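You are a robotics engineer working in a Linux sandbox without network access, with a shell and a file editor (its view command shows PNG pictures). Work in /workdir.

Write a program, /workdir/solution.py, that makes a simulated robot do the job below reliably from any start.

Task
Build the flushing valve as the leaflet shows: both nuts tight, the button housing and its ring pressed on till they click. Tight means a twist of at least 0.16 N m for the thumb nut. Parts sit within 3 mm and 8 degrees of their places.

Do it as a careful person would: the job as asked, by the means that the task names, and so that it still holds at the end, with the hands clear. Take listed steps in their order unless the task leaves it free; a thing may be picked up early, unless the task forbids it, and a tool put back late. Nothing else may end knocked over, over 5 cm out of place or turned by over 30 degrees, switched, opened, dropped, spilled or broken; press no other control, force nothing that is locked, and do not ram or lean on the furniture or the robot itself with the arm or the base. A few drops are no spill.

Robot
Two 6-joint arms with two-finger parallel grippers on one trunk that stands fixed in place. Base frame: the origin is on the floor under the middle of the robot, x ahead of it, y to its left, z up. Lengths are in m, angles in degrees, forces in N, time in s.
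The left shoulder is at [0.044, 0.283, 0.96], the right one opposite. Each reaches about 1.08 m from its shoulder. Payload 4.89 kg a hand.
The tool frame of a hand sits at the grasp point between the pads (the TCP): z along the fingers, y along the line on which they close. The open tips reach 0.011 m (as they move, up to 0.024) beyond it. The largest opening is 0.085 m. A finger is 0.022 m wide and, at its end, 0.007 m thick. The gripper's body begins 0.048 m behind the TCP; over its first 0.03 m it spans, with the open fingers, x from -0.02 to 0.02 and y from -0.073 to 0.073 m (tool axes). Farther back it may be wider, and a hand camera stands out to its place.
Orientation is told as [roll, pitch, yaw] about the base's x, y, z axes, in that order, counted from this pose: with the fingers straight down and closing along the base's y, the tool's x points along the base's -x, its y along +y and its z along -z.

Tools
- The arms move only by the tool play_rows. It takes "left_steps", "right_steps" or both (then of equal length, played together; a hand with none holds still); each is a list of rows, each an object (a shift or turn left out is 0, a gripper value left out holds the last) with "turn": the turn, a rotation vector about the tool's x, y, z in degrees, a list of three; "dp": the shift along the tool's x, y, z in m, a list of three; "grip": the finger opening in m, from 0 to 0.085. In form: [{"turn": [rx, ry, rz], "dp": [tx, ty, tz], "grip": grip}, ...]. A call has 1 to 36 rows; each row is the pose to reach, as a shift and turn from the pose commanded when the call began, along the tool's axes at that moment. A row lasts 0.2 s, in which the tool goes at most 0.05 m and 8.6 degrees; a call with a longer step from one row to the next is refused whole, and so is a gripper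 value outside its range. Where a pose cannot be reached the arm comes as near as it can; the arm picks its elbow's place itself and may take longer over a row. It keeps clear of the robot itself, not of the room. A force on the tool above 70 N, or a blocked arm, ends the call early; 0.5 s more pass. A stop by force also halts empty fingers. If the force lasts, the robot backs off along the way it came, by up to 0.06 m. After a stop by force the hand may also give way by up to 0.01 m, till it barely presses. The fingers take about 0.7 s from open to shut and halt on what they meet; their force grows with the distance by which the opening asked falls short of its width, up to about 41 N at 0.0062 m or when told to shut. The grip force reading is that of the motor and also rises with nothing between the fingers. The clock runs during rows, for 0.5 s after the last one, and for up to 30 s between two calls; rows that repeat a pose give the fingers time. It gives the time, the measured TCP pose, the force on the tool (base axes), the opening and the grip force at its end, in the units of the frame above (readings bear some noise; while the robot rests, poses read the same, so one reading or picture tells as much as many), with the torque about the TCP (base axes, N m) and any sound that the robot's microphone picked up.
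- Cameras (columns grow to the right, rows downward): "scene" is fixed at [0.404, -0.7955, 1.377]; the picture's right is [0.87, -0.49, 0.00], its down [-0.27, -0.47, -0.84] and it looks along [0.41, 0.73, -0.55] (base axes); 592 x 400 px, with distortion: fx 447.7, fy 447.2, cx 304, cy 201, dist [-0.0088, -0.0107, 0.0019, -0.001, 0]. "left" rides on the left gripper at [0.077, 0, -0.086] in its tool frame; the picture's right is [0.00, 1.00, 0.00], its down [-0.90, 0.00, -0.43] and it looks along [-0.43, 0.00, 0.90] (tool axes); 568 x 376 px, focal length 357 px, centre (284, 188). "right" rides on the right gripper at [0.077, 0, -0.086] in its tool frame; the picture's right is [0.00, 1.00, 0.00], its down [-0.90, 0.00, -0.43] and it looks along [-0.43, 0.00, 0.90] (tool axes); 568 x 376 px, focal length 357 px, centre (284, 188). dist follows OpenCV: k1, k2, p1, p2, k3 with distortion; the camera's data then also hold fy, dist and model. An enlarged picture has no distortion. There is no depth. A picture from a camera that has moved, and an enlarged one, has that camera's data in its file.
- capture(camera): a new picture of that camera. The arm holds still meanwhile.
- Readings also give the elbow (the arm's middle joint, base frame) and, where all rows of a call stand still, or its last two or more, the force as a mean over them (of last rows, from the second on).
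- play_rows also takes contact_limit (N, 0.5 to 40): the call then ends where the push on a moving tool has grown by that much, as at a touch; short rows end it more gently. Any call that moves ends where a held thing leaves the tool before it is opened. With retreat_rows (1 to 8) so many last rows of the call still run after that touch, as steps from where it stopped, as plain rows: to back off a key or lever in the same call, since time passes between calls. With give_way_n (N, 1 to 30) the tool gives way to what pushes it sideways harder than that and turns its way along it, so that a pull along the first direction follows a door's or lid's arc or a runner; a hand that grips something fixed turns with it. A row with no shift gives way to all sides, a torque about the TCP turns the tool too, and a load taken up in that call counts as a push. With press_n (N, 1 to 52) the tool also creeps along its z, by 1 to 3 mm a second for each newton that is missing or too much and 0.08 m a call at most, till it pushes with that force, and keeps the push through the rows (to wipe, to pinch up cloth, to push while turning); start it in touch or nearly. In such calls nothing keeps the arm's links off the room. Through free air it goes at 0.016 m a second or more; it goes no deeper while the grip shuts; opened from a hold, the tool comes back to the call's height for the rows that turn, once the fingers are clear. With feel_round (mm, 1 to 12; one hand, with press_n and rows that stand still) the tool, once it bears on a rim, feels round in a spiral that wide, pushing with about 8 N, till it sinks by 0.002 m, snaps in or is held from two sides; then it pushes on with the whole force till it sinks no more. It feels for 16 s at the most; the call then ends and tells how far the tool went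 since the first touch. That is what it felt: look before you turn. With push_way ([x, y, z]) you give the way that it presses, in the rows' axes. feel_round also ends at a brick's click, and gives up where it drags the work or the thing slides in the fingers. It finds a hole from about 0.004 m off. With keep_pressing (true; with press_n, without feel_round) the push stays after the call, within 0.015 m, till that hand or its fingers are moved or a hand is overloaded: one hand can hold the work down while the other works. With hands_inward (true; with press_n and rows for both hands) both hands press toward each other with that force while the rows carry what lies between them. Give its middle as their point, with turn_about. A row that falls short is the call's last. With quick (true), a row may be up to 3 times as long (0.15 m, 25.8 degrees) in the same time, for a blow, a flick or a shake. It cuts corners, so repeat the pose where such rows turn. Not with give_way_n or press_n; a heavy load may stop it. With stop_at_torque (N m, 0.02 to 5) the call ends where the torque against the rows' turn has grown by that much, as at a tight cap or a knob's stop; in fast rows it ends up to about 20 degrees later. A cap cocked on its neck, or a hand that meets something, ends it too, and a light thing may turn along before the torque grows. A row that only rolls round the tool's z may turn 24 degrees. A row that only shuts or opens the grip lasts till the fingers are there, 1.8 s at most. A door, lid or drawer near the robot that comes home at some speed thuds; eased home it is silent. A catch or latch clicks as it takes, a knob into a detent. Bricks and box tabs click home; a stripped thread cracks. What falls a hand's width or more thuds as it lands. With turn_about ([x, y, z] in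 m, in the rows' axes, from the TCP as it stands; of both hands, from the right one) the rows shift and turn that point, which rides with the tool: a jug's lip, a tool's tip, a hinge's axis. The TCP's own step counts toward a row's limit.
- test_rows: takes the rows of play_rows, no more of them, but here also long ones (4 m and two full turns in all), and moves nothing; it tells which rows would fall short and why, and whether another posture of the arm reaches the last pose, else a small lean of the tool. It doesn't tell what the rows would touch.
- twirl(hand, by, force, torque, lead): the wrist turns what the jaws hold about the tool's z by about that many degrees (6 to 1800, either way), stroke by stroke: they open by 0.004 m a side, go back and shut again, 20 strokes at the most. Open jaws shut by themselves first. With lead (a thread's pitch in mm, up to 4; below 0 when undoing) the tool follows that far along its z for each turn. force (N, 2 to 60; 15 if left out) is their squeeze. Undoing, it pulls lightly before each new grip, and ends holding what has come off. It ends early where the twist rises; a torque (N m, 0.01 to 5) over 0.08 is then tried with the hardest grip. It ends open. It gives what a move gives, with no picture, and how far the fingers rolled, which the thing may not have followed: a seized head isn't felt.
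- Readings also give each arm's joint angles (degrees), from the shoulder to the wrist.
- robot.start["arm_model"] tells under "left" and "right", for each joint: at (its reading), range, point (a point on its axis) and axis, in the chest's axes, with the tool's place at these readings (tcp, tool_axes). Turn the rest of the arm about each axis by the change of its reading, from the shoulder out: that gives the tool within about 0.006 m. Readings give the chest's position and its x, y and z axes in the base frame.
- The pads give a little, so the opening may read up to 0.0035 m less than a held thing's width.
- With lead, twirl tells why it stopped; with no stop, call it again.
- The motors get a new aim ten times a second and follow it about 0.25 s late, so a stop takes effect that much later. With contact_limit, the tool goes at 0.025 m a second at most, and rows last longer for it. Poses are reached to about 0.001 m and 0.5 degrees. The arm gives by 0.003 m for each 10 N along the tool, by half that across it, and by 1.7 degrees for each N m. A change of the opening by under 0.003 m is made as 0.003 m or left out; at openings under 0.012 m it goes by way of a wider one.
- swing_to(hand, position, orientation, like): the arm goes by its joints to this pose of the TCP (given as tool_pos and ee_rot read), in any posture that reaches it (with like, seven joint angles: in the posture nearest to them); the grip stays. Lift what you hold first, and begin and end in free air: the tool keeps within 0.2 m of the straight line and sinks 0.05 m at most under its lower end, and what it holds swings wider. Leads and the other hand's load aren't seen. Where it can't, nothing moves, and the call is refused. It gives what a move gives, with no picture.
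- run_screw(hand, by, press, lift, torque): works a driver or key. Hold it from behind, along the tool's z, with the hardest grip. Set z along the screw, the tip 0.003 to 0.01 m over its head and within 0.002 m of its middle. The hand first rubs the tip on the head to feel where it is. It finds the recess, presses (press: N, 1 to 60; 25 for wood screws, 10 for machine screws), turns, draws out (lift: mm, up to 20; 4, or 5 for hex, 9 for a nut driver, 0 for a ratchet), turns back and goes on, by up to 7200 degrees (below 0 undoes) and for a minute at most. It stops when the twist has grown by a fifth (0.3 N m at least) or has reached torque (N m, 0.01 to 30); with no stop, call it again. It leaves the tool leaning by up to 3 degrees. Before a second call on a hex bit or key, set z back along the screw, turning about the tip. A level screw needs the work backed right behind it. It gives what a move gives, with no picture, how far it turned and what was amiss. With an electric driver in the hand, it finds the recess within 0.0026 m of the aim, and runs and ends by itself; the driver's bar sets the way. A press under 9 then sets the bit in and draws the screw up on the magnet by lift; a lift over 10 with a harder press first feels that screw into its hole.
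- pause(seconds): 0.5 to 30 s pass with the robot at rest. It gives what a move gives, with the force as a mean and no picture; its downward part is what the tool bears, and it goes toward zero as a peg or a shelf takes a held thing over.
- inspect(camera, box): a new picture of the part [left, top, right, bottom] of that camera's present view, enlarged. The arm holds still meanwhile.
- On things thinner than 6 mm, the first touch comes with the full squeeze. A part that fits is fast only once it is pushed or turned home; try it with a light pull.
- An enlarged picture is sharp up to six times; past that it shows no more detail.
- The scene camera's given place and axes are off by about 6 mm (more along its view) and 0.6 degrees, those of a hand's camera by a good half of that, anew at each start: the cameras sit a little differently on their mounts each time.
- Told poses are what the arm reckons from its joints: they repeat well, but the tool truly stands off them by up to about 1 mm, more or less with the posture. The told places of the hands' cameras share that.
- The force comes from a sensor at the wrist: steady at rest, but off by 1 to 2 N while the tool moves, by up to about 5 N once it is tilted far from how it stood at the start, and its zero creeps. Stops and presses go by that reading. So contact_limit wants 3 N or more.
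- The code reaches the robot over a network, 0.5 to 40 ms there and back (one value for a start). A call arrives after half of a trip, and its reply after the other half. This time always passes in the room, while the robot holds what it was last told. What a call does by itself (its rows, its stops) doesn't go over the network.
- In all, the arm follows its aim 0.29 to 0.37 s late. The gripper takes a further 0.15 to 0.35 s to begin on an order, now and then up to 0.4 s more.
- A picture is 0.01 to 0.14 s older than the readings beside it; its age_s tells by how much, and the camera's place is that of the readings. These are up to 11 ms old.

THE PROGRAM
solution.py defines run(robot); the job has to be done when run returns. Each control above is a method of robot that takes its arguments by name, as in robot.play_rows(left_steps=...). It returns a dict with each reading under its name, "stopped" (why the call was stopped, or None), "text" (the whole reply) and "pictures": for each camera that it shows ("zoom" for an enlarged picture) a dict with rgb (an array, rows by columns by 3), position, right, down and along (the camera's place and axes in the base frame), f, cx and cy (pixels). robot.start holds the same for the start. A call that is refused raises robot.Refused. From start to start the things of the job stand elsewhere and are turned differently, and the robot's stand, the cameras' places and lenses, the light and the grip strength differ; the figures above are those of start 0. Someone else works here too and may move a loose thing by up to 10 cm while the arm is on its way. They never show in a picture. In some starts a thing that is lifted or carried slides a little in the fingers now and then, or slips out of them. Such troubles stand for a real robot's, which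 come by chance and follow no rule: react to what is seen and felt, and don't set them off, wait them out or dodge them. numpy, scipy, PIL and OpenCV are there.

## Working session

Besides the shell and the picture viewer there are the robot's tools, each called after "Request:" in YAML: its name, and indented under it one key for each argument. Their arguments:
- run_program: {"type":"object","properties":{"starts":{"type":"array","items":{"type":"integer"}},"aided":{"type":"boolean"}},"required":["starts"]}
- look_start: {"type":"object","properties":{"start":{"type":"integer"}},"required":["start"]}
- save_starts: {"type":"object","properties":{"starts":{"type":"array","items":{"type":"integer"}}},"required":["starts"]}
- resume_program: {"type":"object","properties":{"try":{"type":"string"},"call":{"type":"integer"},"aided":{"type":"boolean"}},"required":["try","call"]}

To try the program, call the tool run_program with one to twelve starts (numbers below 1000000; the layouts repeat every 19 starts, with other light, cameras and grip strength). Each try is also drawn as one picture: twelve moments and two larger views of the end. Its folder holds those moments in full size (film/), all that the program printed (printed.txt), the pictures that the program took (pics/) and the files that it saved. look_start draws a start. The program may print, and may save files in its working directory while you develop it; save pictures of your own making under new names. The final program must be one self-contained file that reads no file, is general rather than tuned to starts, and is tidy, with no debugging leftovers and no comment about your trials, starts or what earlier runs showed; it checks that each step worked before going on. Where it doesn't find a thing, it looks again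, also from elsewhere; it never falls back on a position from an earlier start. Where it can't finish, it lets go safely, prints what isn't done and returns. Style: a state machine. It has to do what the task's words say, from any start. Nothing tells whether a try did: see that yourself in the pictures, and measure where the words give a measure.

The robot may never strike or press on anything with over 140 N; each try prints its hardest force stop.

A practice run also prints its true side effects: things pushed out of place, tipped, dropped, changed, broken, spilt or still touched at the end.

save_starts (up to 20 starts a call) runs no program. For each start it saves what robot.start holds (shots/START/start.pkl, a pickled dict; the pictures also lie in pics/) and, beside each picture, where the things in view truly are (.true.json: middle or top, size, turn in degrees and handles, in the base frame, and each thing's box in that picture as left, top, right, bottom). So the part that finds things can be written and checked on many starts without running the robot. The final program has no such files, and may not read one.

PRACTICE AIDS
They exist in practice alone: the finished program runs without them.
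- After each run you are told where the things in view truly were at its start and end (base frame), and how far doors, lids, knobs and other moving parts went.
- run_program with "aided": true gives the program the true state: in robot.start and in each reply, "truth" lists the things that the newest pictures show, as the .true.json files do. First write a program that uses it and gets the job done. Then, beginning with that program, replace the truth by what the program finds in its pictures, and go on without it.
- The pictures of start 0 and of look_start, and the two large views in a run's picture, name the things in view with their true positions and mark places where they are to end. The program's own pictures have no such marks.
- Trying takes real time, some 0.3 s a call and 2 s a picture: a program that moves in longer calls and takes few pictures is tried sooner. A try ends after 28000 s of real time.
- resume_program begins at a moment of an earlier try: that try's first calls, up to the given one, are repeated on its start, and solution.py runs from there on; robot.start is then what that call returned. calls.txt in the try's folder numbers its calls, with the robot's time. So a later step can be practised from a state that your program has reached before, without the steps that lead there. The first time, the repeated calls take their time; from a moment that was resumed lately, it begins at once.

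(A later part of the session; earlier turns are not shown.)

```bash
cd /workdir && cat src/f_survey.py src/g_plan.py
```

```text
# ---------------------------------------------------------------- finding things on the table

class Colour(IntEnum):
    UNSEEN, WOOD, PLAIN, RED, GREEN, BLUE, YELLOW = range(7)


COLOURS = {"base": Colour.PLAIN, "seal": Colour.RED, "pipe": Colour.PLAIN, "large float": Colour.BLUE,
           "small float": Colour.GREEN, "bridge": Colour.PLAIN, "nut": Colour.YELLOW, "housing": Colour.PLAIN,
           "small button": Colour.GREEN, "large button": Colour.BLUE, "ring": Colour.PLAIN}
# The turn after which a part looks the same again; the others are round.
PERIODS = {"base": 180, "bridge": 180, "small button": 360, "large button": 360}
MIDDLES = {kind: (points.min(0) + points.max(0)) / 2 for kind, points in SURFACES.items()}
FARTHEST_X = 1.16


def all_turns(kind, count):
    return np.arange(count) * PERIODS[kind] / count if kind in PERIODS else (0,)


class Part(Body):
    def __init__(self, kind, where):
        super().__init__(SHAPES[kind], where)
        self.kind = kind

    @property
    def place(self):
        return self.pose[:3, 3]

    @property
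    def top(self):
        return self.outline[:, 2].max()

    @property
    def surface(self):
        return apply(self.pose, SURFACES[self.kind])

    def find(self, shot, window, turns, others):
        """The best fit of the standing part within the window (m) and these turns of where it is thought to be."""
        guesses = [turned_about(self.pose, apply(self.pose, MIDDLES[self.kind]), turn(EZ, angle)) for angle in turns]
        return match(shot, self.shape, guesses, window, (5, 5, 3, 0.4, 0.4, 5 if self.kind in PERIODS else 0.1), others)


def footprint(*outlines):
    """The convex outline, seen from above, round all these points."""
    return cv2.convexHull(np.vstack(outlines)[:, :2].astype(np.float32))


def distance_from(area, points):
    return min(-cv2.pointPolygonTest(area, (float(x), float(y)), True) for x, y in footprint(points)[:, 0])


def evenly(points, count):
    return points[np.linspace(0, len(points) - 1, min(count, len(points))).astype(int)]


class View:
    """A wide picture of the table with its pixels sorted by colour, as against the colour of the wood."""

    def __init__(self, shot):
        self.shot = shot
        red, green, blue = cv2.split(cv2.GaussianBlur(shot.rgb.astype(np.float32), (0, 0), 1.0) + 8)
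        redness, yellowness = np.log(red / green), np.log(green / blue)
        woody = (redness > 0.03) & (yellowness > 0.2) & (green > 60)
        woody |= not woody.any()
        redness, yellowness, light = (a - np.median(a[woody]) for a in (redness, yellowness, np.log(green)))
        self.colours = np.select(
            [redness > 0.45, (redness < -0.55) & (yellowness < -0.5), redness < -0.55, yellowness > 0.3,
             (yellowness < -0.15) | (light < -1)],
            [Colour.RED, Colour.BLUE, Colour.GREEN, Colour.YELLOW, Colour.PLAIN], Colour.WOOD).astype(np.uint8)
        for body in shot.blockers:
            self.blot_out(body)

    def blot_out(self, body):
        """Marks what the body covers as unseen."""
        for solid in body.shape.solids:
            pixels = self.shot.project(apply(body.pose, solid.outline))
            hull = cv2.convexHull(np.rint(np.clip(pixels, -9999, 9999)).astype(np.int32))
            cv2.fillConvexPoly(self.colours, hull, Colour.UNSEEN)
            cv2.polylines(self.colours, [hull], True, Colour.UNSEEN, 7)

    def at(self, image, points):
        """The image's values where the points show, and 0 for those outside the picture."""
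        pixels = np.rint(self.shot.project(points)).astype(int)
        inside = self.shot.shows(pixels)
        return image[pixels[..., 1] * inside, pixels[..., 0] * inside] * inside

    def patches(self):
        """Masks of the patches that are not wood, a little widened and with their holes filled."""
        labels, count = ndimage.label(ndimage.binary_dilation(self.colours > Colour.WOOD, np.ones((5, 5))))
        return [ndimage.binary_fill_holes(labels == label) for label in range(1, count + 1) if (labels == label).sum() > 150]

    def likeness(self, patch, points, places):
        """How well a thing with these surface points suits the patch at each place: all on it, with wood all round."""
        rim = footprint(points)[:, 0]
        rim = evenly(np.vstack([np.linspace(a, b, 1 + int(norm(b - a) / MM)) for a, b in zip(rim, np.roll(rim, 1, 0))]), 24)
        outward = unit(rim - rim.mean(0))
        far_side = (places - self.shot.eye)[:, :2] @ outward.T > 0
        rim = places[:, None] + np.pad(rim + 0.011 * outward, ((0, 0), (0, 1)))
        rim[..., 2] += far_side * min(points[:, 2].max(), 0.035)
        on, round_it = self.at(patch, places[:, None] + evenly(points, 60)), self.at(self.colours == Colour.WOOD, rim)
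        return on.mean(1) ** 2 * (round_it & ~self.at(patch, rim)).mean(1)

    def suspects(self, patch, kinds):
        """The parts that the patch may show, each where it suits the patch best."""
        pixels = np.bincount(self.colours[patch], minlength=len(Colour))
        spots = Table.GRID[self.at(patch, Table.GRID)]
        spots = spots[spots[:, 0] < FARTHEST_X]
        for kind in kinds:
            if len(spots) and pixels[COLOURS[kind]] > (0.25 * patch.sum() if COLOURS[kind] == Colour.PLAIN else 30):
                trials = []
                for yaw in all_turns(kind, 18):
                    axes = turn(EZ, yaw)
                    places = spots - axes @ MIDDLES[kind] * [1, 1, 0]
                    marks = self.likeness(patch, SURFACES[kind] @ axes.T, places)
                    trials.append((marks.max(), pose(places[marks.argmax()], axes)))
                mark, where = max(trials, key=lambda trial: trial[0])
                if mark > 0.6:
                    yield Part(kind, where)


class Table:
    """A map of where the views show bare wood, and of the large things, like the leaflet, that stand on it."""
    CELL = 0.005
    GRID = np.stack(np.meshgrid(np.arange(0.45, 1.30, CELL), np.arange(-0.85, 0.85, CELL), TABLE_Z, indexing="ij"), -1)[:, :, 0]

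    def __init__(self, views, parts):
        for view, part in product(views, parts):
            view.blot_out(part)
        seen = np.array([view.at(view.colours, self.GRID) for view in views])
        wood = ndimage.binary_opening((seen == Colour.WOOD).sum(0) > (seen > Colour.WOOD).sum(0), iterations=2)
        top = np.zeros(wood.shape, np.uint8)
        cv2.fillConvexPoly(top, cv2.convexHull(np.argwhere(wood)[:, ::-1].astype(np.int32)), 1)
        other = ndimage.binary_opening((seen > Colour.WOOD).any(0) & ~wood & (top > 0), iterations=2)
        self.room = ndimage.distance_transform_edt((top > 0) & ~other) * self.CELL
        large = ndimage.binary_opening(other, np.ones((13, 13)))
        sides = self.GRID[large & ~ndimage.binary_erosion(large)][::2]
        self.obstacles = np.vstack([sides + z * EZ for z in np.arange(0.01, 0.3, 0.02)])

    def spots(self, near, within, margin):
        """Spots with this much of the table round them, the nearest first."""
        spots = self.GRID[::3, ::3][self.room[::3, ::3] > margin]
        distances = norm((spots - near)[:, :2])
        return list(spots[np.argsort(distances)][:(distances < within).sum()])

# ---------------------------------------------------------------- the leaflet's steps, and ways to hold the parts

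ANY_YAW = tuple(range(0, 360, 15))


@dataclass(frozen=True)
class Grip:
    """The hand's yaws against the part and, in mm: the width between the pads, the height of the finger tips
    over the part's foot, the pads' middle along the part's x, how much wider the fingers come down,
    by how much a soft part gives in the grip, and how much farther the hand reaches along its fingers."""
    yaws: tuple
    width: float
    tips: float
    x: float = 0
    spare: float = 18
    gives: float = 0
    deeper: float = 0

    @property
    def opening(self):
        return (self.width + self.spare) * MM

    def in_hand(self, yaw, lean):
        """The part's pose in the tool's frame; the hand leans about the line on which it closes."""
        axes = tool_axes(yaw) @ turn(EY, lean)
        toward_corner = 7.7 * min(1, lean / 45)
        on_finger = np.array([-toward_corner * MM, 0, finger_tip(self.width * MM) - self.deeper * MM])
        on_part = np.array([self.x, 0, self.tips + (11 - toward_corner) * np.sin(np.radians(lean))]) * MM
        return inverse(pose(on_part - axes @ on_finger, axes))


# A part is fitted with its first grip; the others only serve to move it on the table.
GRIPS = {
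    "seal": [Grip(ANY_YAW, 26, 5.5, gives=5.2)],
    "pipe": [Grip(ANY_YAW, 30, 83)],
    "large float": [Grip(ANY_YAW, 54, 18)],
    "small float": [Grip(ANY_YAW, 46, 4)],
    "bridge": [Grip((0, 180), 48, 1.5), Grip((90, 270), 46.7, 1.5, 34.6, 8), Grip((90, 270), 46.7, 1.5, -34.6, 8)],
    "nut": [Grip(ANY_YAW, 24.5, 8.5)],
    "housing": [Grip(ANY_YAW, 49, 22)],
    "small button": [Grip((90, 270), 15.4, 12, 12.2), Grip((0, 180), 39, 6, 6)],
    "large button": [Grip((0, 180), 39.8, 12, -7), Grip((90, 270), 23.4, 6, -8.2)],
    "ring": [Grip(ANY_YAW, 56, 1.5)],
}


@dataclass(frozen=True)
class Step:
    """A part, what it is aimed at and, in mm in the base's frame: the height at which its foot meets that,
    the height and the x of its seat, how far over the seat it is let go, by how much it keeps aside (x)
    down to which height, and, if it has to click, the gap and the height at which the finger tips press it."""
    kind: str
    guide: str
    entry: float
    z: float
    x: float = 0
    drop: float = 0
    aside: tuple = None
    press: tuple = None

    @property
    def seat(self):
        return pose(np.array([self.x, 0, self.z]) * MM)


STEPS = [
    Step("seal", "pin", 82, 30),
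    Step("pipe", "pin", 82, 44),
    Step("large float", "pipe", 157, 56, drop=20),
    Step("small float", "pipe", 157, 90),
    Step("bridge", "base", 159, 135),
    Step("nut", "stud", 159, 145, x=45),
    Step("nut", "stud", 159, 145, x=-45),
    Step("housing", "pipe", 157, 145, press=(0, 171)),
    Step("small button", "housing", 181, 171, x=0.4, aside=(-3.5, 173.5)),
    Step("large button", "housing", 195, 171, x=-0.2, aside=(-1.5, 185)),
    Step("ring", "housing", 195, 170, press=(44, 185)),
]
FINISHED_VALVE = np.vstack([SURFACES["base"]] + [apply(step.seat, SURFACES[step.kind]) for step in STEPS])


@dataclass
class Hold:
    """An arm's hold on a part: its pose in the tool's frame, and by how much the camera misjudges its place there."""
    arm: Arm
    part: Part
    grip: Grip
    in_hand: np.ndarray
    misjudged: np.ndarray = 0

    def tool_for(self, where):
        """The tool's pose that puts the part at this pose."""
        return where @ inverse(self.in_hand)


def backed_off(tool):
    return shifted(tool, -0.09 * tool[:3, 2])


def first(options):
    return next(filter(None, options), None)


# ---------------------------------------------------------------- what stands on the table, and plans made from it

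class Bench:
    BUILD_RADIUS, PICK_RADIUS = 0.85, 0.90
    LEANS = (0, 15, 30, 45, 60)

    def __init__(self, arms):
        self.arms = arms
        self.table = None
        self.base, self.loose, self.fitted = None, [], []

    @property
    def valve(self):
        return [self.base] + self.fitted if self.base else []

    @property
    def valve_top(self):
        return max(part.top for part in self.valve)

    def parts(self, but=()):
        return [part for part in self.valve + self.loose if part not in but]

    def obstacles(self, but=()):
        return np.vstack([self.table.obstacles] + [part.surface for part in self.parts(but)])

    def move_valve(self, base_pose):
        change = base_pose @ inverse(self.base.pose)
        for part in self.valve:
            part.pose = change @ part.pose

    def set_base(self, found):
        """Puts the valve where the base was found, the same way round as before; gives its parts."""
        self.base = self.base or found
        flipped = found.pose[:3, 0] @ self.base.pose[:3, 0] < 0
        self.move_valve(found.pose @ pose(axes=turn(EZ, 180 * flipped)))
        return self.valve

    def nominal(self, step):
        """Where the step's guide stands if it is dead in line with the base."""
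        return self.base.pose @ pose(step.x * MM * EX * (step.guide == "stud"))

    def guide(self, step):
        """The body at which the part of this step is aimed."""
        if step.guide in RODS:
            return Body(RODS[step.guide], self.nominal(step))
        return next(part for part in self.valve if part.kind == step.guide)

    def builders(self, spot, spare=0.0):
        """The arms that can build the valve at this spot."""
        return [arm for arm in self.arms if arm.distance_to(spot) <= self.BUILD_RADIUS - spare]

    def room_to_come_down(self, hold, where, obstacles):
        """How much room the open hand has on its way down to the part at this pose; below zero if out of reach."""
        arm, tool = hold.arm, hold.tool_for(where)
        over = hold.part.shape.outline[:, 2].max() - hold.grip.tips * MM + 5 * MM
        if not (arm.reaches(tool, 0.002) and arm.reaches(shifted(tool, over * EZ), 0.002)):
            return -1.0
        return min(arm.clearance(step, hold.grip.opening, obstacles) for step in arm.column(tool, 0.2))

    def holds(self, part, where, arms, grip, lean, obstacles):
        """Yields the holds by which the part can be taken off the table at this pose, the easiest first."""
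        def strain(hold):
            posture = hold.arm.posture(hold.tool_for(where))
            return abs(posture.roll) + 1000 * posture.stretch

        tight = []
        for hold in sorted((Hold(arm, part, grip, grip.in_hand(yaw, lean)) for arm in arms for yaw in grip.yaws), key=strain):
            room = self.room_to_come_down(hold, where, obstacles)
            if room > 18 * MM:
                yield hold
            elif room > 5 * MM:
                tight.append((room, hold))
        yield from (hold for _, hold in sorted(tight, key=lambda entry: -entry[0]))

    def hold_to_fit(self, part, where, base_spot, step=None):
        """An upright hold by which an arm that builds can take the part, however far the valve has grown,
        and carry it to this step's seat."""
        valve = apply(shifted(self.base.pose, base_spot - self.base.place), FINISHED_VALVE)
        obstacles = np.vstack([self.obstacles(but=[part, *self.valve]), valve])
        holds = self.holds(part, where, self.builders(base_spot), GRIPS[part.kind][0], 0, obstacles)
        return next((hold for hold in holds if step is None or self.way_in(hold, step)), None)

    def hold_to_shift(self, part, base_spot, step=None):
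        """A hold that leans as little as may be and a pose to which it can shift the part, if there are any."""
        for leans, grip in product((self.LEANS[:-1], self.LEANS[-1:]), GRIPS[part.kind]):
            for lean in leans:
                for hold in islice(self.holds(part, part.pose, self.arms, grip, lean, self.obstacles(but=[part])), 4):
                    where = self.free_place(hold, base_spot, step)
                    if where is not None:
                        return hold, where
        return None

    def neighbours(self, part):
        near = [other for other in self.loose if other is not part and distance_from(footprint(part.outline), other.outline) < 0.08]
        return sorted(near, key=lambda other: norm(other.place - part.place))

    def way_in(self, hold, step):
        """The part's pose at its seat that leaves the hand most room, and a tool pose from which to aim at it."""
        arm, obstacles, ways = hold.arm, self.obstacles(but=[hold.part]), []
        radius = norm(hold.part.shape.outline[:, :2]).max()
        asides = [(0.02, 0.075, 0), (0.02, -0.075, 0)] if step.kind == "bridge" else [(radius + 0.012, 0, 0)]
        for yaw in range(0, 360, PERIODS.get(step.kind, 15)):
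            seat = self.base.pose @ step.seat @ pose(axes=turn(EZ, yaw))
            seated = shifted(hold.tool_for(seat), step.drop * MM * EZ)
            over = shifted(hold.tool_for(seat), (self.valve_top + 0.018 - seat[2, 3]) * EZ)
            lookouts = [shifted(over, -(over[:3, :3] @ aside) * [1, 1, 0]) for aside in asides]
            lookouts = [lookout for lookout in lookouts if arm.reaches(lookout)]
            if lookouts and arm.reaches(seated) and arm.reaches(over):
                room = arm.clearance(seated, (hold.grip.width + 8) * MM, obstacles)
                ways.append((min(room, 0.008) - 1e-5 * abs(arm.posture(seated).roll), room, seat, lookouts[0]))
        ways = [way for way in ways if way[1] > 0.5 * MM]
        return max(ways, key=lambda way: way[0])[2:] if ways else None

    def base_way(self, spot):
        """The area that the base sweeps on its way to the spot."""
        return footprint(self.base.outline, self.base.outline + spot - self.base.place)

    def in_the_way(self, spot):
        if norm(spot - self.base.place) < 5 * MM:
            return []
        way = self.base_way(spot)
        return [part for part in self.loose if distance_from(way, part.outline) < 0.02]

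    def base_spot(self):
        """The spot within reach where building the valve takes the fewest extra moves."""
        def cost(spot):
            builders, blocking = self.builders(spot, 0.012), self.in_the_way(spot)
            far = [part for part in self.loose if part not in blocking
                   and all(arm.distance_to(part.place) > self.PICK_RADIUS for arm in builders)]
            way = norm(spot - self.base.place)
            return len(blocking) + len(far) + (way > 0) + 5 * way

        spots = [spot for spot in self.table.spots(self.base.place, 0.25, margin=0.09) if self.builders(spot, 0.012)]
        spots += [self.base.place] * bool(self.builders(self.base.place))
        if not spots:
            raise Setback("the table has no spot for the base within reach")
        return min(spots, key=cost)

    def free_place(self, hold, base_spot, step=None):
        """A pose near by at which the held part is out of the way and handy for an arm that builds."""
        part, builders = hold.part, self.builders(base_spot)
        radius = norm(part.shape.outline[:, :2]).max()
        areas = [(footprint(other.outline), 0.03) for other in self.loose if other is not part]
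        areas += [(self.base_way(base_spot), 0.03), (footprint(self.base.outline + base_spot - self.base.place), 0.05)]
        areas += [(footprint(part.place[None] + np.eye(3) * MM), 0.03 - radius)]
        obstacles = self.obstacles(but=[part])
        spots = (spot for spot in self.table.spots(part.place, 0.6, margin=radius + 0.03)
                 if any(arm.distance_to(spot) < self.PICK_RADIUS - 0.02 for arm in builders)
                 and hold.arm.distance_to(spot) < max(self.PICK_RADIUS, hold.arm.distance_to(part.place))
                 and all(distance_from(area, spot[None]) > radius + margin for area, margin in areas))
        for spot, yaw in product(islice(spots, 0, 200, 7), (0, 30, -30, 60, -60, 90, -90)):
            where = pose(spot, turn(EZ, heading(part.pose[:3, 0]) + yaw))
            if self.room_to_come_down(hold, where, obstacles) > 0.012 and self.hold_to_fit(part, where, base_spot, step):
                return where
        return None

    def base_hold(self, spot):
        """The roomiest hold on a post by which the base can be drawn to the spot, if there is one."""
        own, others = self.obstacles(but=self.loose), self.obstacles(but=self.valve)
        marked = []
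        for arm, x, yaw, lean in product(self.arms, (45, -45), ANY_YAW, (30, 45, 60)):
            grip = Grip((yaw,), 14, 55, x, 16, deeper=5)
            hold = Hold(arm, self.base, grip, grip.in_hand(yaw, lean))
            start = hold.tool_for(self.base.pose)
            end, before = shifted(start, spot - self.base.place), backed_off(start)
            if all(arm.reaches(tool, 0.005) for tool in (before, start, end)):
                but_post = own[(norm((own - apply(self.base.pose, x * MM * EX))[:, :2]) > 8 * MM) | (own[:, 2] > start[2, 3] + 0.02)]
                room = min([arm.clearance(tool, grip.opening, but_post) for tool in arm.line(before, start, 0.03)]
                           + [arm.clearance(tool, grip.opening, own) for tool in arm.column(before, 0.2)]
                           + [arm.clearance(tool, grip.opening, others)
                              for tool in [*arm.column(before, 0.2), start, *arm.line(start, end), *arm.column(backed_off(end), 0.2)]])
                if room > 4 * MM:
                    marked.append((min(room, 0.012) - 1e-4 * lean - 0.02 * arm.posture(start).stretch, hold))
        return max(marked, key=lambda entry: entry[0])[1] if marked else None
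```

```bash
cd /workdir && cat src/h_job.py
```

```text
# ---------------------------------------------------------------- the state machine

class State(Enum):
    SURVEY = auto()
    PLAN = auto()
    CALIBRATE = auto()
    DRAW_BASE = auto()
    PICK = auto()
    SET_DOWN = auto()
    AIM = auto()
    INSERT = auto()
    TIGHTEN = auto()
    PRESS = auto()
    CHECK = auto()
    RECOVER = auto()
    FINISH = auto()


class Job:
    SETBACKS_PER_STEP = 6
    GOOD_SUPPORT = 0.5
    SURVEY_HEIGHT = 1.10
    # Where the left hand looks from (x, y, yaw), in two rounds; the right hand mirrors it.
    SURVEY_ROUNDS = (((0.62, 0.45, 0), (0.80, 0.45, 0), (0.80, 0.14, 0), (0.62, 0.14, 0)),
                     ((0.55, 0.60, 0), (0.85, 0.55, -40), (0.84, 0.30, -50), (0.72, 0.02, 0), (0.55, 0.28, 0)))
    # The hand's roll, the camera's distance and the hand's lean for the views of the base.
    CALIBRATION_VIEWS = ((0, 0.25, 0), (0, 0.30, -15), (-70, 0.33, 0), (-140, 0.25, 0), (-70, 0.27, 25),
                         (0, 0.33, 0), (70, 0.27, 25), (140, 0.32, 0), (70, 0.25, 0))
    NUT_TORQUE, NUT_PITCH = 0.22, 1.25

    def __init__(self, robot):
        self.link = Link(robot)
        self.arms = [Arm(self.link, side) for side in ("left", "right")]
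        self.bench = Bench(self.arms)
        self.setbacks = Counter()
        self.base_spot = None
        self.hold, self.holding = None, False
        self.set_down_at, self.seat, self.jams = None, None, 0

    @property
    def step(self):
        return STEPS[len(self.bench.fitted)]

    def run(self, state=State.SURVEY):
        while state:
            try:
                state = getattr(self, state.name.lower())()
            except Setback as setback:
                print(f"{state.name.lower()}: {setback}")
                self.setbacks[len(self.bench.fitted)] += 1
                worn_out = self.setbacks[len(self.bench.fitted)] > self.SETBACKS_PER_STEP
                state = None if state is State.FINISH else State.FINISH if worn_out else State.RECOVER

    # ---- moving and looking

    def carried(self, arm):
        """What the arm has in its fingers, as a list."""
        if not (self.holding and self.hold.arm is arm):
            return []
        self.hold.part.pose = arm.tool @ self.hold.in_hand
        return [self.hold.part]

    def travel(self, arm, goal, gap=None):
        """Rises over all that stands near the way, crosses, comes down to the goal and comes to rest."""
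        for other in self.arms:
            if other is not arm and goal is not arm.rest and norm((other.tool - other.rest)[:3, 3]) > 0.02:
                self.travel(other, other.rest)
        start, carried = arm.tool, self.carried(arm)
        points = np.vstack([box_corners(finger_boxes(arm.gap if gap is None else min(gap, arm.gap))), box_corners(PALM_BOXES)]
                           + [apply(self.hold.in_hand, part.shape.outline) for part in carried])
        hang = max(-(points @ tool[2, :3]).min() for tool in (start, goal))
        flat = np.array([1, 1, 0])
        tops = [part.top for part in self.bench.parts(but=carried)
                if segment_distance(part.outline * flat, start[:3, 3] * flat, goal[:3, 3] * flat + 1e-6) < 0.2]
        height = max(tops + [arm.table_z + 0.04]) + 0.016 + hang
        up, down = (arm.column(tool, max(0, height - tool[2, 3])) for tool in (start, goal))
        across = [arm.drawn_in(tool) for tool in arm.line(up[-1], down[-1], 0.12, 22)]
        if gap is not None and up[-1][2, 3] > start[2, 3] + 0.005:
            arm.go(*up[1:])
            up = []
        arm.go(*up[1:], *across, *down[-2::-1], shift=0.03 if carried else arm.ROW_SHIFT, gap=None if carried else gap)
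        arm.pause()

    def locate(self, arm, part, window, turns=(0,)):
        """Fits a standing part in an enlarged picture, within the window (m) round where it is thought to be."""
        carried = self.carried(arm)
        fit = part.find(arm.zoom(part.outline, window, carried), window, turns, self.bench.parts(but=[part, *carried]))
        if fit.support < self.GOOD_SUPPORT:
            raise Setback(f"the {part.kind} is not where it was")
        return fit

    def locate_valve(self, arm, window, turns=(0, 2, -2)):
        self.bench.move_valve(self.locate(arm, self.bench.base, window, turns).standing_at(arm.table_z))

    def identify(self, arm, view, wanted, known):
        """Yields the wanted parts that the view shows, each confirmed by its edges in an enlarged picture."""
        tried = set()
        while patches := [patch for patch in view.patches() if patch.tobytes() not in tried]:
            for patch in patches:
                tried.add(patch.tobytes())
                suspects = list(view.suspects(patch, +wanted))
                if suspects:
                    shot = arm.zoom(np.vstack([part.outline for part in suspects]), 0.02, self.carried(arm))
                    fits = [part.find(shot, 0.02, all_turns(part.kind, 60), known) for part in suspects]
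                    part, fit = max(zip(suspects, fits), key=lambda pair: pair[1].support)
                    if fit.support > self.GOOD_SUPPORT + 0.1:
                        part.pose = fit.standing_at(arm.table_z)
                        yield part

    def measure_in_hand(self):
        """Finds how the part sits in the fingers; it may have slid or swung between the pads."""
        hold, arm = self.hold, self.hold.arm
        part, tool = self.carried(arm)[0], arm.tool
        spread = (2, 0.7, 2, 0.7, 5, 3 if part.kind in PERIODS else 0.1)
        shot = arm.zoom(part.outline, 0.008)
        shape = part.shape
        if hold.grip.gives:
            shape = shape.squashed(hold.in_hand[1, :3], 1 - hold.grip.gives / hold.grip.width)
        pinch = apply(tool, EZ * (finger_tip(arm.gap) - 0.005))
        seen = shifted(hold.in_hand, hold.misjudged)
        for slides, swings in (((0,), (0,)), ((0, 0.004, 0.008), (0, 8, -8, 16, -16, 25, -25))):
            guesses = [shifted(turned_about(tool @ seen, pinch, turn(tool[:3, 1], angle)), -slide * EZ)
                       for slide in slides for angle in swings]
            fit = match(shot, shape, guesses, 0.008, spread, frame=tool[:3, :3], tries=len(guesses) // 3 + 1)
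            if fit.support > 0.7:
                break
        if fit.support < self.GOOD_SUPPORT:
            raise Setback(f"the {part.kind} is not seen in the fingers")
        hold.in_hand = shifted(inverse(tool) @ fit.pose, -hold.misjudged)

    def grips(self):
        """Whether the fingers stand as far apart as the part is wide."""
        return -5.5 - self.hold.grip.gives < self.hold.arm.gap / MM - self.hold.grip.width < 1.5

    def check_grip(self):
        if not self.grips():
            self.holding = False
            raise Setback(f"the {self.hold.part.kind} is not in the fingers")

    def let_go(self, spare, height):
        """Opens by this much (mm) and rises till the finger tips are over this height."""
        arm, gap = self.hold.arm, (self.hold.grip.width + spare) * MM
        self.carried(arm)
        arm.grip(gap)
        self.holding = False
        lowest = apply(arm.tool, box_corners(finger_boxes(gap)))[:, 2].min()
        arm.go(*arm.column(arm.tool, max(0.003, height - lowest))[1:], shift=0.02)

    def over_seat(self):
        """How far the held part is over its seat."""
        return self.carried(self.hold.arm)[0].place[2] - self.seat[2, 3]

    # ---- the states

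    def survey(self):
        """Looks over the table from above till the base and all loose parts are found."""
        bench, held = self.bench, [self.hold.part] if self.holding else []
        wanted = Counter(["base"] + [step.kind for step in STEPS[len(bench.fitted):]]) - Counter(part.kind for part in held)
        found, views = [], []
        for stations in self.SURVEY_ROUNDS:
            for arm, (x, y, yaw) in product(self.arms, stations):
                self.travel(arm, arm.drawn_in(pose((x, arm.sign * y, self.SURVEY_HEIGHT), tool_axes(arm.sign * yaw))), OPEN)
                views.append(view := View(arm.capture(self.carried(arm))))
                for part in found:
                    view.blot_out(part)
                for part in self.identify(arm, view, wanted, found):
                    wanted[part.kind] -= 1
                    for new in bench.set_base(part) if part.kind == "base" else [part]:
                        found.append(new)
                        view.blot_out(new)
            if not +wanted:
                bench.loose = [part for part in found if part not in bench.valve] + held
                bench.table, self.base_spot = Table(views, found), None
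                return State.PLAN
        raise Setback(f"not found on the table: {', '.join(+wanted)}")

    def plan(self):
        """Chooses what to do next: clear the way for the base, draw it near, shift a part, or fit one."""
        bench = self.bench
        if len(bench.fitted) == len(STEPS):
            return State.FINISH
        if self.base_spot is None:
            self.base_spot = bench.base.place if bench.fitted and bench.builders(bench.base.place) else bench.base_spot()
        base_is_there = norm((self.base_spot - bench.base.place)[:2]) < 0.015 and bench.builders(bench.base.place)
        if base_is_there:
            self.base_spot = bench.base.place
        if self.holding:
            return self.plan_for_held_part(base_is_there)
        self.set_down_at, self.jams = None, 0
        return self.plan_for_next_part() if base_is_there else self.plan_for_base()

    def plan_for_base(self):
        bench = self.bench
        if blocking := bench.in_the_way(self.base_spot):
            return self.plan_to_shift(blocking)
        self.hold = bench.base_hold(self.base_spot)
        return self.with_true_camera(State.DRAW_BASE) if self.hold else self.plan_to_shift(bench.neighbours(bench.base))

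    def plan_for_next_part(self):
        """Far and awkward parts are brought near first, while the valve is still low."""
        bench, spot = self.bench, self.base_spot
        awkward = (part for part in bench.loose if not bench.fitted and not bench.hold_to_fit(part, part.pose, spot))
        if shift := first(bench.hold_to_shift(part, spot) for part in awkward):
            self.hold, self.set_down_at = shift
            return self.with_true_camera(State.PICK)
        parts = [part for part in bench.loose if part.kind == self.step.kind]
        self.hold = first(bench.hold_to_fit(part, part.pose, spot, self.step) for part in parts)
        return self.with_true_camera(State.PICK) if self.hold else self.plan_to_shift(parts, self.step)

    def plan_to_shift(self, parts, step=None):
        """Shifts one of these parts, or else a part that keeps the hands from them."""
        bench, spot = self.bench, self.base_spot
        shift = (first(bench.hold_to_shift(part, spot, step) for part in parts)
                 or first(bench.hold_to_shift(other, spot) for part in parts for other in bench.neighbours(part)))
        if not shift:
            raise Setback("no hand gets at what is needed next")
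        self.hold, self.set_down_at = shift
        return self.with_true_camera(State.PICK)

    def plan_for_held_part(self, base_is_there):
        hold, bench = self.hold, self.bench
        if base_is_there and self.set_down_at is None and self.jams < 3 and bench.way_in(hold, self.step):
            return State.AIM
        self.set_down_at = bench.free_place(hold, self.base_spot)
        if self.set_down_at is None:
            raise Setback(f"there is no free place for the {hold.part.kind}")
        return State.SET_DOWN

    def with_true_camera(self, state):
        """That state, unless the hand's camera is yet to be calibrated, or can now be from nearer by."""
        arm = self.hold.arm
        can_do_better = arm.calibrated_from > Bench.BUILD_RADIUS >= arm.distance_to(self.bench.base.place)
        return State.CALIBRATE if arm.calibrated_from == np.inf or can_do_better else state

    def calibrate(self):
        """Finds how the hand's camera sits on its mount, from views of the base from all round."""
        arm, bench, views = self.hold.arm, self.bench, []
        middle, ahead = apply(bench.base.pose, 0.07 * EZ), heading(bench.base.place - arm.shoulder)
        distance_to_base, obstacles = arm.distance_to(bench.base.place), bench.obstacles()
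        for roll, distance, lean in self.CALIBRATION_VIEWS:
            axes = tool_axes(ahead + roll) @ turn(EY, lean) @ arm.mount[:3, :3]
            tool = pose(middle - distance * axes[:, 2], axes) @ inverse(arm.mount)
            tools = [turned_about(tool, middle, turn(direction(ahead - 90), tip)) for tip in range(0, 51, 10)]
            tools = [shifted(tool, max(0, bench.valve_top + 0.035 - tool[2, 3]) * EZ) for tool in tools]
            for tool in [tool for tool in tools if arm.reaches(tool, 0.004) and arm.clearance(tool, OPEN, obstacles) > 0.015][:1]:
                self.travel(arm, tool, OPEN)
                fit = self.locate(arm, bench.base, 0.015, (0, 2, -2))
                views.append((arm.tool, inverse(arm.tool @ arm.mount) @ fit.pose))
                bench.move_valve(level(fit.pose))
        if len(views) >= 4:
            mount, found, miss = solve_mount(views, arm.mount, level(bench.base.pose, arm.table_z))
            if miss > 0.9 * MM:
                raise Setback("the views of the base don't agree")
            arm.mount, arm.table_z = mount, found[2, 3]
            bench.move_valve(level(found))
        arm.calibrated_from = distance_to_base
        return State.PLAN

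    def draw_base(self):
        """Takes the base by a post and slides it to its spot."""
        bench, hold, arm = self.bench, self.hold, self.hold.arm
        self.travel(arm, shifted(backed_off(hold.tool_for(bench.base.pose)), 0.03 * EZ), OPEN)
        self.locate_valve(arm, 0.02)
        grasp = hold.tool_for(bench.base.pose)
        arm.go(backed_off(grasp), gap=hold.grip.opening)
        arm.go(grasp, contact_limit=4)
        arm.grip(0)
        gripped, start = self.grips(), arm.tool
        slid = gripped and arm.move(shifted(start, (self.base_spot - bench.base.place) * [1, 1, 0]), contact_limit=25)
        bench.move_valve(shifted(bench.base.pose, (arm.tool - start)[:3, 3] * [1, 1, 0]))
        arm.grip(hold.grip.opening)
        arm.go(backed_off(arm.tool), shift=0.02)
        arm.go(shifted(arm.tool, 0.03 * EZ), gap=OPEN)
        arm.pause()
        if not slid:
            raise Setback("the base did not come along")
        self.locate_valve(arm, 0.02, np.arange(-15, 16, 3))
        return State.PLAN

    def pick(self):
        """Looks at the part from close by, comes down round it, looks again and takes it."""
        hold = self.hold
        arm, part = hold.arm, hold.part
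        over = part.top - part.place[2] - hold.grip.tips * MM
        self.travel(arm, arm.drawn_in(shifted(hold.tool_for(part.pose), (over + 0.035) * EZ)), hold.grip.opening)
        part.pose = self.locate(arm, part, 0.02, (0, 8, -8) if part.kind in PERIODS else (0,)).standing_at(arm.table_z)
        arm.go(shifted(hold.tool_for(part.pose), (over + 0.006) * EZ))
        arm.go(hold.tool_for(part.pose), contact_limit=5)
        fit = self.locate(arm, part, 0.005)
        part.pose = fit.standing_at(arm.table_z)
        arm.settle_at(hold.tool_for(part.pose))
        hold.in_hand, hold.misjudged = inverse(arm.tool) @ part.pose, (fit.pose[:3, 3] - part.place) @ arm.tool[:3, :3]
        arm.grip(0)
        self.holding = True
        self.check_grip()
        arm.go(arm.drawn_in(shifted(arm.tool, 0.02 * EZ)), shift=0.01)
        self.check_grip()
        return State.AIM if self.set_down_at is None else State.SET_DOWN

    def set_down(self):
        """Puts the held part on a free place of the table."""
        hold = self.hold
        arm, place = hold.arm, level(self.set_down_at, hold.arm.table_z)
        self.travel(arm, arm.drawn_in(shifted(hold.tool_for(place), 0.04 * EZ)))
        self.check_grip()
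        self.measure_in_hand()
        there = hold.tool_for(place)
        arm.move(shifted(there, 0.015 * EZ), shifted(there, -0.003 * EZ), shift=0.003, contact_limit=4)
        if self.carried(arm)[0].place[2] > arm.table_z + 0.006:
            raise Setback(f"the {hold.part.kind} met something over the table")
        self.let_go(hold.grip.spare, hold.part.top + 0.03)
        arm.pause()
        hold.part.pose = self.locate(arm, hold.part, 0.01).standing_at(arm.table_z)
        return State.PLAN

    def aim(self):
        """Measures the part in the fingers and its seat from one and the same pose beside the seat."""
        hold, bench, step, arm = self.hold, self.bench, self.step, self.hold.arm
        for _ in range(3):
            way = bench.way_in(hold, step)
            if way is None:
                raise Setback(f"the {step.kind} can't be fitted as it is held")
            seat_on_base, lookout = inverse(bench.base.pose) @ way[0], way[1]
            self.travel(arm, lookout)
            self.check_grip()
            self.measure_in_hand()
            self.locate_valve(arm, 0.012)
            if angle_between(self.carried(arm)[0].pose[:3, 2], EZ) < 2:
                break
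        self.seat, guide = bench.base.pose @ seat_on_base, bench.guide(step)
        if guide is not bench.base:
            shot = arm.zoom(guide.outline[guide.outline[:, 2] > guide.outline[:, 2].max() - 0.02], 0.006, self.carried(arm))
            fit = match(shot, guide.shape, [guide.pose], 0.002, (1, 1, 1, 0.05, 0.05, 0.1),
                        [part for part in bench.fitted if part is not guide])
            if fit.support < self.GOOD_SUPPORT:
                raise Setback(f"the {step.guide} is not seen clearly")
            self.seat = shifted(self.seat, (fit.standing_at(guide.pose[2, 3]) - bench.nominal(step))[:3, 3] * [1, 1, 0])
        return State.INSERT

    def insert(self):
        """Brings the part over its seat and lowers it till it gets there or bears on something."""
        arm, step = self.hold.arm, self.step
        seated = self.hold.tool_for(self.seat)
        aside, in_line_at = step.aside or (0, step.entry)

        def at(height, x=0.0):
            return shifted(seated, self.bench.base.pose[:3, :3] @ [x, 0, height - step.z] * MM)

        arm.go(at(step.z + (arm.tool - seated)[2, 3] / MM, aside), shift=0.015)
        if arm.move(at(step.entry + 3, aside), contact_limit=5):
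            arm.settle_at(at(step.entry + 3, aside))
            if self.hold.grip.gives:
                arm.move(at(step.entry - 4), shift=0.002, contact_limit=4)
                self.check_grip()
                arm.grip((self.hold.grip.width - 1.5) * MM)
            way = [at(in_line_at, aside), at(in_line_at)] if step.aside else []
            arm.move(*way, at(step.z + (step.drop or -2)), shift=0.003, contact_limit=5)
        self.check_grip()
        started = {"nut": 11, "housing": 10, "ring": 9}.get(step.kind, step.drop + 2)
        if self.over_seat() > started * MM:
            self.jams += 1
            print(f"insert: the {step.kind} caught on its way in")
            if self.jams < 3:
                return State.AIM
            raise Setback(f"the {step.kind} does not go in")
        if step.kind == "nut":
            return State.TIGHTEN
        return State.PRESS if step.press else State.CHECK

    def tighten(self):
        """Runs the nut down its stud till the wrist feels the torque."""
        for _ in range(4):
            reply = self.link.call("twirl", hand=self.hold.arm.side, by=1800, force=15, torque=self.NUT_TORQUE, lead=self.NUT_PITCH)
            self.holding = False
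            if "torque" in (reply["stopped"] or ""):
                return State.CHECK
        raise Setback("the nut does not get tight")

    def press(self):
        """Pushes the part on in the fingers and, if that isn't enough, with the finger tips, till it clicks."""
        hold, arm, (gap, height) = self.hold, self.hold.arm, self.step.press
        if arm.push(20):
            return State.CHECK
        height = arm.table_z + height * MM
        self.let_go(8, height + 0.024)
        arm.grip(gap * MM)
        tips_on_part = pose(np.append(self.seat[:2, 3], height + finger_tip(gap * MM)), tool_axes(yaw_and_lean(arm.tool[:3, :3])[0]))
        arm.settle_at(shifted(tips_on_part, (arm.tool - tips_on_part)[2, 3] * EZ))
        arm.move(tips_on_part, shift=0.004, contact_limit=5)
        clicked = arm.push(50) or arm.push(52)
        arm.go(shifted(tips_on_part, 0.03 * EZ), shift=0.01)
        if not clicked:
            raise Setback(f"the {hold.part.kind} did not click")
        return State.CHECK

    def check(self):
        """Lets go, and looks whether the part sits in its place."""
        bench, arm, part = self.bench, self.hold.arm, self.hold.part
        height = max(bench.valve_top, self.seat[2, 3] + part.shape.outline[:, 2].max()) + 0.025
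        self.let_go(8, height)
        part.pose = self.seat
        arm.go(shifted(arm.tool, 0.005 * EZ), gap=OPEN)
        arm.pause()
        fit = self.locate(arm, part, 0.003)
        part.pose = fit.standing_at(self.seat[2, 3])
        if norm(part.place - self.seat[:3, 3]) > 2.5 * MM or abs(fit.pose[2, 3] - self.seat[2, 3]) > 6 * MM:
            raise Setback(f"the {part.kind} is not in its place")
        bench.loose.remove(part)
        bench.fitted.append(part)
        return State.PLAN

    def recover(self):
        """Gets the hand clear and finds out whether it still holds its part, before all is surveyed anew."""
        if self.hold:
            arm = self.hold.arm
            self.holding = self.holding and self.grips()
            if not self.holding:
                arm.grip(max(arm.gap, self.hold.grip.opening) if arm.gap > 5 * MM else arm.gap)
            arm.go(*arm.column(arm.tool, max(0.003, self.SURVEY_HEIGHT - 0.05 - arm.tool[2, 3]))[1:], shift=0.02)
        return State.SURVEY

    def finish(self):
        """Tells what isn't done, puts down what is still held, and draws both hands back."""
        if undone := [step.kind for step in STEPS[len(self.bench.fitted):]]:
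            print("Not done:", ", ".join(undone))
        for arm in self.arms:
            self.travel(arm, arm.rest)
        return None


def run(robot):
    Job(robot).run()
```

```bash
cd /workdir && cat dev/hooks.py dev/truth.py dev/resume.py dev/build.sh dev/log.sh dev/show.py dev/show.sh dev/dry.sh dev/t2.py dev/ed.py dev/run.sh dev/viz.py
```

```text
import pickle as _pk, time as _time
_LOG=[]; _SHOTS=[]; _JOB=[None]
def say(*a):
    t=_JOB[0].link.readings.get('t',0) if _JOB[0] else 0
    _LOG.append(f'[{t:6.1f} #{_N[0]}] '+' '.join(str(x) for x in a)); open('log.txt','a').write(_LOG[-1]+'\n')
_N=[0]
_call=Link.call
def _logged_call(self,control,**kw):
    _N[0]+=1
    r=_call(self,control,**kw)
    if control not in('capture','inspect'):
        side=kw.get('hand') or ('left' if 'left_steps' in kw else 'right' if 'right_steps' in kw else None)
        extra={k:v for k,v in kw.items() if 'steps' not in k and k not in('seconds',)}
        snd=[f'{k}={v}' for k,v in r.items() if 'sound' in k or 'heard' in k]
        if r.get('stopped') or snd or control=='twirl' or 'press_n' in kw:
            say('   ',control,extra,'stopped=',str(r.get('stopped')).split('): ')[-1][:70],snd,'F',r.get(f'{side}_contact_force'),'T',r.get(f'{side}_ft_torque'),'z',r.get(f'{side}_tool_pos'),'gap',r.get(f'{side}_finger_gap'))
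    return r
Link.call=_logged_call
_match=match
def _name(shape): return next((k for k,v in {**SHAPES,**RODS}.items() if v.solids is shape.solids),'?')
def match(s,shape,guesses,window,spread,others=(),**kw):
    f=_match(s,shape,guesses,window,spread,others,**kw)
    d=(f.pose[:3,3]-guesses[0][:3,3])/MM; r=turn_vector(f.pose[:3,:3]@guesses[0][:3,:3].T)
    n=len(_SHOTS)
    say(f'    fit{n} {_name(shape)} sup {f.support:.2f} d {np.round(d,1)} r {np.round(r,1)} at {np.round(f.pose[:3,3]/MM,1)}')
    _SHOTS.append(dict(rgb=s.rgb,f=s.f,cx=s.centre[0]+.5,cy=s.centre[1]+.5,camera=s.camera,kind=_name(shape),pose=f.pose,guess=guesses[0],support=f.support,
        others=[(_name(o.shape),o.pose) for o in list(others)+s.blockers[1:]],tool=s.blockers[0].pose if s.blockers else None,gap=getattr(s,'gap',None),tag=f'{_name(shape)} {f.support:.2f}',
        window=window,spread=spread,guesses=guesses,kw=kw))
    return f
_mk=Arm._shot
def _mk2(self,picture,held):
    s=_mk(self,picture,held); s.gap=self.gap; return s
Arm._shot=_mk2
_solve=solve_mount
def solve_mount(views,mount,target):
    m,f,miss=_solve(views,mount,target); d=inverse(CAMERA_MOUNT)@m
    say('    mount',len(views),np.round(d[:3,3]/MM,2),np.round(turn_vector(d[:3,:3]),2),'base',np.round(f[:3,3]/MM,1),np.round(f[:3,2],4),'miss',round(miss/MM,2))
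    return m,f,miss
def _wrap(name):
    def w(self):
        h=self.hold
        say(name.upper(),(f'{h.part.kind} {h.arm.side}' if h and name not in('plan','survey') else ''))
        try:
            t0=_time.process_time(); r=getattr(super(Dev,self),name)()
            if name=='plan': say('    ->',r.name,self.hold and (self.hold.part.kind,self.hold.arm.side,round(angle_between(self.hold.in_hand[:3,2],-EZ))),None if self.set_down_at is None else np.round(self.set_down_at[:2,3],3),f'{_time.process_time()-t0:.1f}s'); _keep(self,r)
            if name=='check': say('    seated off',np.round((h.part.pose-self.seat)[:3,3]/MM,2))
            return r
        except Setback as e: say('  SETBACK',e); raise
    return w
class Dev(Job):
    def measure_in_hand(self):
        h=self.hold; a=h.in_hand; super().measure_in_hand(); b=h.in_hand
        say('    in hand change',np.round((b-a)[:3,3]/MM,2),np.round(turn_vector(b[:3,:3]@a[:3,:3].T),1),'bias',np.round(h.misjudged/MM,1))
    def check_grip(self):
        a=self.hold.arm; say(f'    grip {a.gap/MM:.1f} of {self.hold.grip.width} force',a._read('grasp_force')); return super().check_grip()
    def over_seat(self):
        o=super().over_seat(); say(f'    over seat {o/MM:.2f}  F',self.hold.arm.force); return o
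for _s in State: setattr(Dev,_s.name.lower(),_wrap(_s.name.lower()))
def _keep(job,state):
    robot=job.link.robot; job.link.robot=None; rd=job.link.readings; job.link.readings={k:v for k,v in rd.items() if k!='pictures'}
    st={k:v for k,v in robot.start.items() if k!='truth'}
    try: _KEPT[_N[0]]=_dill((job,state,st))
    finally: job.link.robot=robot; job.link.readings=rd
_KEPT={}
def _dill(x):
    import io
    class P(_pk.Pickler):
        def persistent_id(s,o):
            if isinstance(o,type) and globals().get(o.__name__) is o and o.__module__==Job.__module__: return ('c',o.__name__)
            if isinstance(o,State): return ('s',o.name)
            if isinstance(o,Shape): return next((('h',k) for k,v in SHAPES.items() if v is o),None)
            if isinstance(o,np.ndarray) and o.dtype==np.uint8 and o.ndim==3: return ('z',o.shape)
    b=io.BytesIO(); P(b).dump(x); return b.getvalue()
def _undill(b):
    import io
    class U(_pk.Unpickler):
        def persistent_load(s,i): return {'c':lambda n:globals()[n],'s':lambda n:State[n],'h':lambda n:SHAPES[n],'z':lambda n:np.zeros(n,np.uint8)}[i[0]](i[1])
    return U(io.BytesIO(b)).load()
def run(robot):
    _JOB[0]=job=Dev(robot)
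    try: job.run()
    finally: _pk.dump(_SHOTS,open('shots.pkl','wb')); _pk.dump(_KEPT,open('kept.pkl','wb'))

TRUE_KINDS={"flushing valve base":"base","valve seal":"seal","overflow pipe":"pipe","large float":"large float","small float":"small float","valve bridge":"bridge","large button":"large button","small button":"small button","thumb nut":"nut","button housing":"housing","button ring":"ring"}
def true_parts(things):
    out=[]
    for t in things:
        k=TRUE_KINDS.get(t['name'])
        if not k: continue
        R=turn(EZ,t['yaw'] if k in PERIODS else 0); c=np.array([t['centre'][0],t['centre'][1],t['foot_top_z'][0]])
        if k=='small button': c=c-R@EX*0.0122
        if k=='large button': c=c+R@EX*0.0082
        out.append(Part(k,pose(c,R)))
    return out
class BoxTable:
    def __init__(s,parts):
        P=np.array([p.place for p in parts]); s.lo=P.min(0)[:2]-0.05; s.hi=P.max(0)[:2]+0.05; s.lo=np.minimum(s.lo,(0.64,-0.6)); s.hi=np.maximum(s.hi,(1.08,0.6))
        s.obstacles=np.array([(max(1.10,s.hi[0]+0.01),y,TABLE_Z+z) for y in np.arange(-0.25,0.25,0.01) for z in np.arange(0.01,0.3,0.02)])
    def spots(s,near,within,margin):
        g=np.array([(x,y,TABLE_Z) for x in np.arange(s.lo[0]+margin,s.hi[0]-margin,0.015) for y in np.arange(s.lo[1]+margin,s.hi[1]-margin,0.015)])
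        d=norm(g-near); return list(g[np.argsort(d)][:int((d<within).sum())])

def restore(robot,run,call):
    job,state,st=_undill(_pk.load(open(f'/workdir/runs/{run}/kept.pkl','rb'))[call])
    job.link.robot=robot; _JOB[0]=job; _N[0]=call
    for a in job.arms: a.wide=st['pictures'][a.side]
    robot.start={**st,**{k:v for k,v in robot.start.items() if k!='pictures'}}
    return job,state
def snap(arm,pts,tag,border=0.01):
    s=arm.zoom(pts,border); _SHOTS.append(dict(rgb=s.rgb,f=s.f,cx=s.centre[0]+.5,cy=s.centre[1]+.5,camera=s.camera,tool=arm.tool,gap=arm.gap,tag=tag)); return s
def run(robot):
    job,state=restore(robot,*FROM)
    try: body(job,state) if 'body' in globals() else job.run(state)
    finally: _pk.dump(_SHOTS,open('shots.pkl','wb')); _pk.dump(_KEPT,open('kept.pkl','wb'))
#!/bin/bash
# usage: dev/build.sh [extra files...]  -> solution.py
cd /workdir; cat src/*.py "$@" > solution.py; python3 -c "compile(open('solution.py').read(),'s','exec')"
#!/bin/bash
# dev/log.sh RUN : the log without the survey's and calibration's fits
awk '/\] (SURVEY|CALIBRATE)/{q=1} /\] (PLAN|RECOVER|FINISH)/{q=0} !(q && /fit[0-9]/)' /workdir/runs/$1/log.txt | grep -v "\] PLAN" | sed 's/  */ /g; s/play_rows //; s/the force on the tool changed by as much as was asked[^[]*/TOUCH /' | cut -c1-${2:-170}
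import pickle,sys
sys.path.insert(0,'/workdir/dev')
from mont import mont
ALL={**SHAPES,**RODS}
def load(run): return pickle.load(open(f'/workdir/runs/{run}/shots.pkl','rb'))
def shot_of(e): return Shot(e,e['camera'],[Body(finger_shape(e['gap']),e['tool'])] if e.get('gap') is not None else [])
def others_of(e): return [Body(ALL[k],p) for k,p in e['others'] if k in ALL]
if __name__=='__main__':
    S=load(sys.argv[1]); idx=[i for i in eval(sys.argv[2]) if i<len(S)]; cols=int(sys.argv[3]) if len(sys.argv)>3 else 3; sc=float(sys.argv[4]) if len(sys.argv)>4 else 1
    raw=len(sys.argv)>5
    ims=[S[i]['rgb'] if raw else overlay(shot_of(S[i]),[Body(ALL[S[i]['kind']],S[i]['pose'])],others_of(S[i])) for i in idx]
    mont(ims,cols,'/tmp/m.png',[f"{i} {S[i]['tag']}" for i in idx],sc)
#!/bin/bash
# dev/show.sh RUN 'range(..)' cols scale [raw] -> /tmp/m.png
cd /workdir; cat src/*.py dev/viz.py dev/show.py > /tmp/show.py; python3 /tmp/show.py "$@"
#!/bin/bash
cd /workdir; cat src/*.py dev/truth.py dev/t2.py > /tmp/t2.py; (python3 /tmp/t2.py 'range(0,19,2)' > /tmp/o1 2>&1 & python3 /tmp/t2.py 'range(1,19,2)' > /tmp/o2 2>&1; wait); sort -n /tmp/o1 /tmp/o2
import pickle,json,glob,sys,time
class FakeRobot:
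    Refused=RuntimeError
    def __init__(s,k): s.start=pickle.load(open(f'/workdir/shots/{k}/start.pkl','rb'))
def layout(k):
    seen=[]
    for f in glob.glob(f'/workdir/shots/{k}/pics/*.true.json'):
        for t in json.load(open(f))['things']:
            if not any(t['name']==u['name'] and t['centre']==u['centre'] for u in seen): seen.append(t)
    return true_parts(seen)
def dry(k,parts=None):
    j=Job(FakeRobot(k)); b=j.bench
    P=parts or layout(k); b.base=[p for p in P if p.kind=='base'][0]; b.loose=[p for p in P if p.kind!='base']; b.table=BoxTable(P)
    log=[f'n={len(P)}']; slow=0
    def lean(h): return int(round(angle_between(h.in_hand[:3,2],-EZ)))
    try:
        for _ in range(40):
            t0=time.time(); st=j.plan(); h=j.hold; slow=max(slow,time.time()-t0)
            if st is State.FINISH: break
            if st is State.CALIBRATE: h.arm.calibrated_from=h.arm.distance_to(b.base.place); log.append(f'cal {h.arm.side[0]}{h.arm.calibrated_from:.2f}')
            elif st is State.DRAW_BASE: log.append(f'drag {h.arm.side[0]}{lean(h)} {np.round((j.base_spot-b.base.place)[:2]*100)}'); b.move_valve(shifted(b.base.pose,j.base_spot-b.base.place))
            elif j.set_down_at is not None:
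                p=h.part; log.append(f'{p.kind}:{h.arm.side[0]}{lean(h)} g{GRIPS[p.kind].index(h.grip)} {norm(j.set_down_at[:3,3]-p.place)*100:.0f}cm'); p.pose=j.set_down_at
            else: seat,_=b.way_in(h,j.step); b.loose.remove(h.part); h.part.pose=seat; b.fitted.append(h.part)
        else: log.append('LOOP')
    except Setback as e: log.append(f'SETBACK {j.step.kind} {e}')
    print(k,'; '.join(log),f'{slow:.1f}s',flush=True)
if __name__=='__main__':
    for k in eval(sys.argv[1]): dry(k)
def sub(f,a,b):
    f='/workdir/src/'+f; s=open(f).read(); assert s.count(a)==1,(f,a,s.count(a)); open(f,'w').write(s.replace(a,b))
def between(f,a,b,new):
    f='/workdir/src/'+f; s=open(f).read(); i=s.index(a); j=s.index(b,i); open(f,'w').write(s[:i]+new+s[j:])
#!/bin/bash
# dev/run.sh script.py args : runs script with src + dev helpers
cd /workdir; f=$1; shift; (cat src/*.py dev/viz.py dev/truth.py dev/dims.py; sed '/^if __name__/,$d' dev/show.py; cat $f) > /tmp/_run_$$.py; python3 /tmp/_run_$$.py "$@"; rm /tmp/_run_$$.py
def overlay(shot, bodies, others=(), text=''):
    im=np.ascontiguousarray(shot.rgb.copy())
    for b in bodies:
        pts,pix,nor=shot.visible_edges(b,[o for o in list(others)+list(bodies) if o is not b])
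        if not len(pts): continue
        sc=shot.scale(pts); off,st=shot.edges_near(pix,nor,max(2.0,0.3*MM*np.median(sc)))
        ok=(st>EDGE_STRENGTH)&(np.abs(off)<np.maximum(1,0.3*MM*sc))
        for p,o in zip(pix,ok): cv2.circle(im,tuple(int(x) for x in np.rint(p*8)),8,(0,255,255) if o else (255,0,255),-1,cv2.LINE_AA,3)
    if text: cv2.putText(im,text,(4,im.shape[0]-6),cv2.FONT_HERSHEY_SIMPLEX,0.5,(0,0,0),3); cv2.putText(im,text,(4,im.shape[0]-6),cv2.FONT_HERSHEY_SIMPLEX,0.5,(255,255,255),1)
    return im
```

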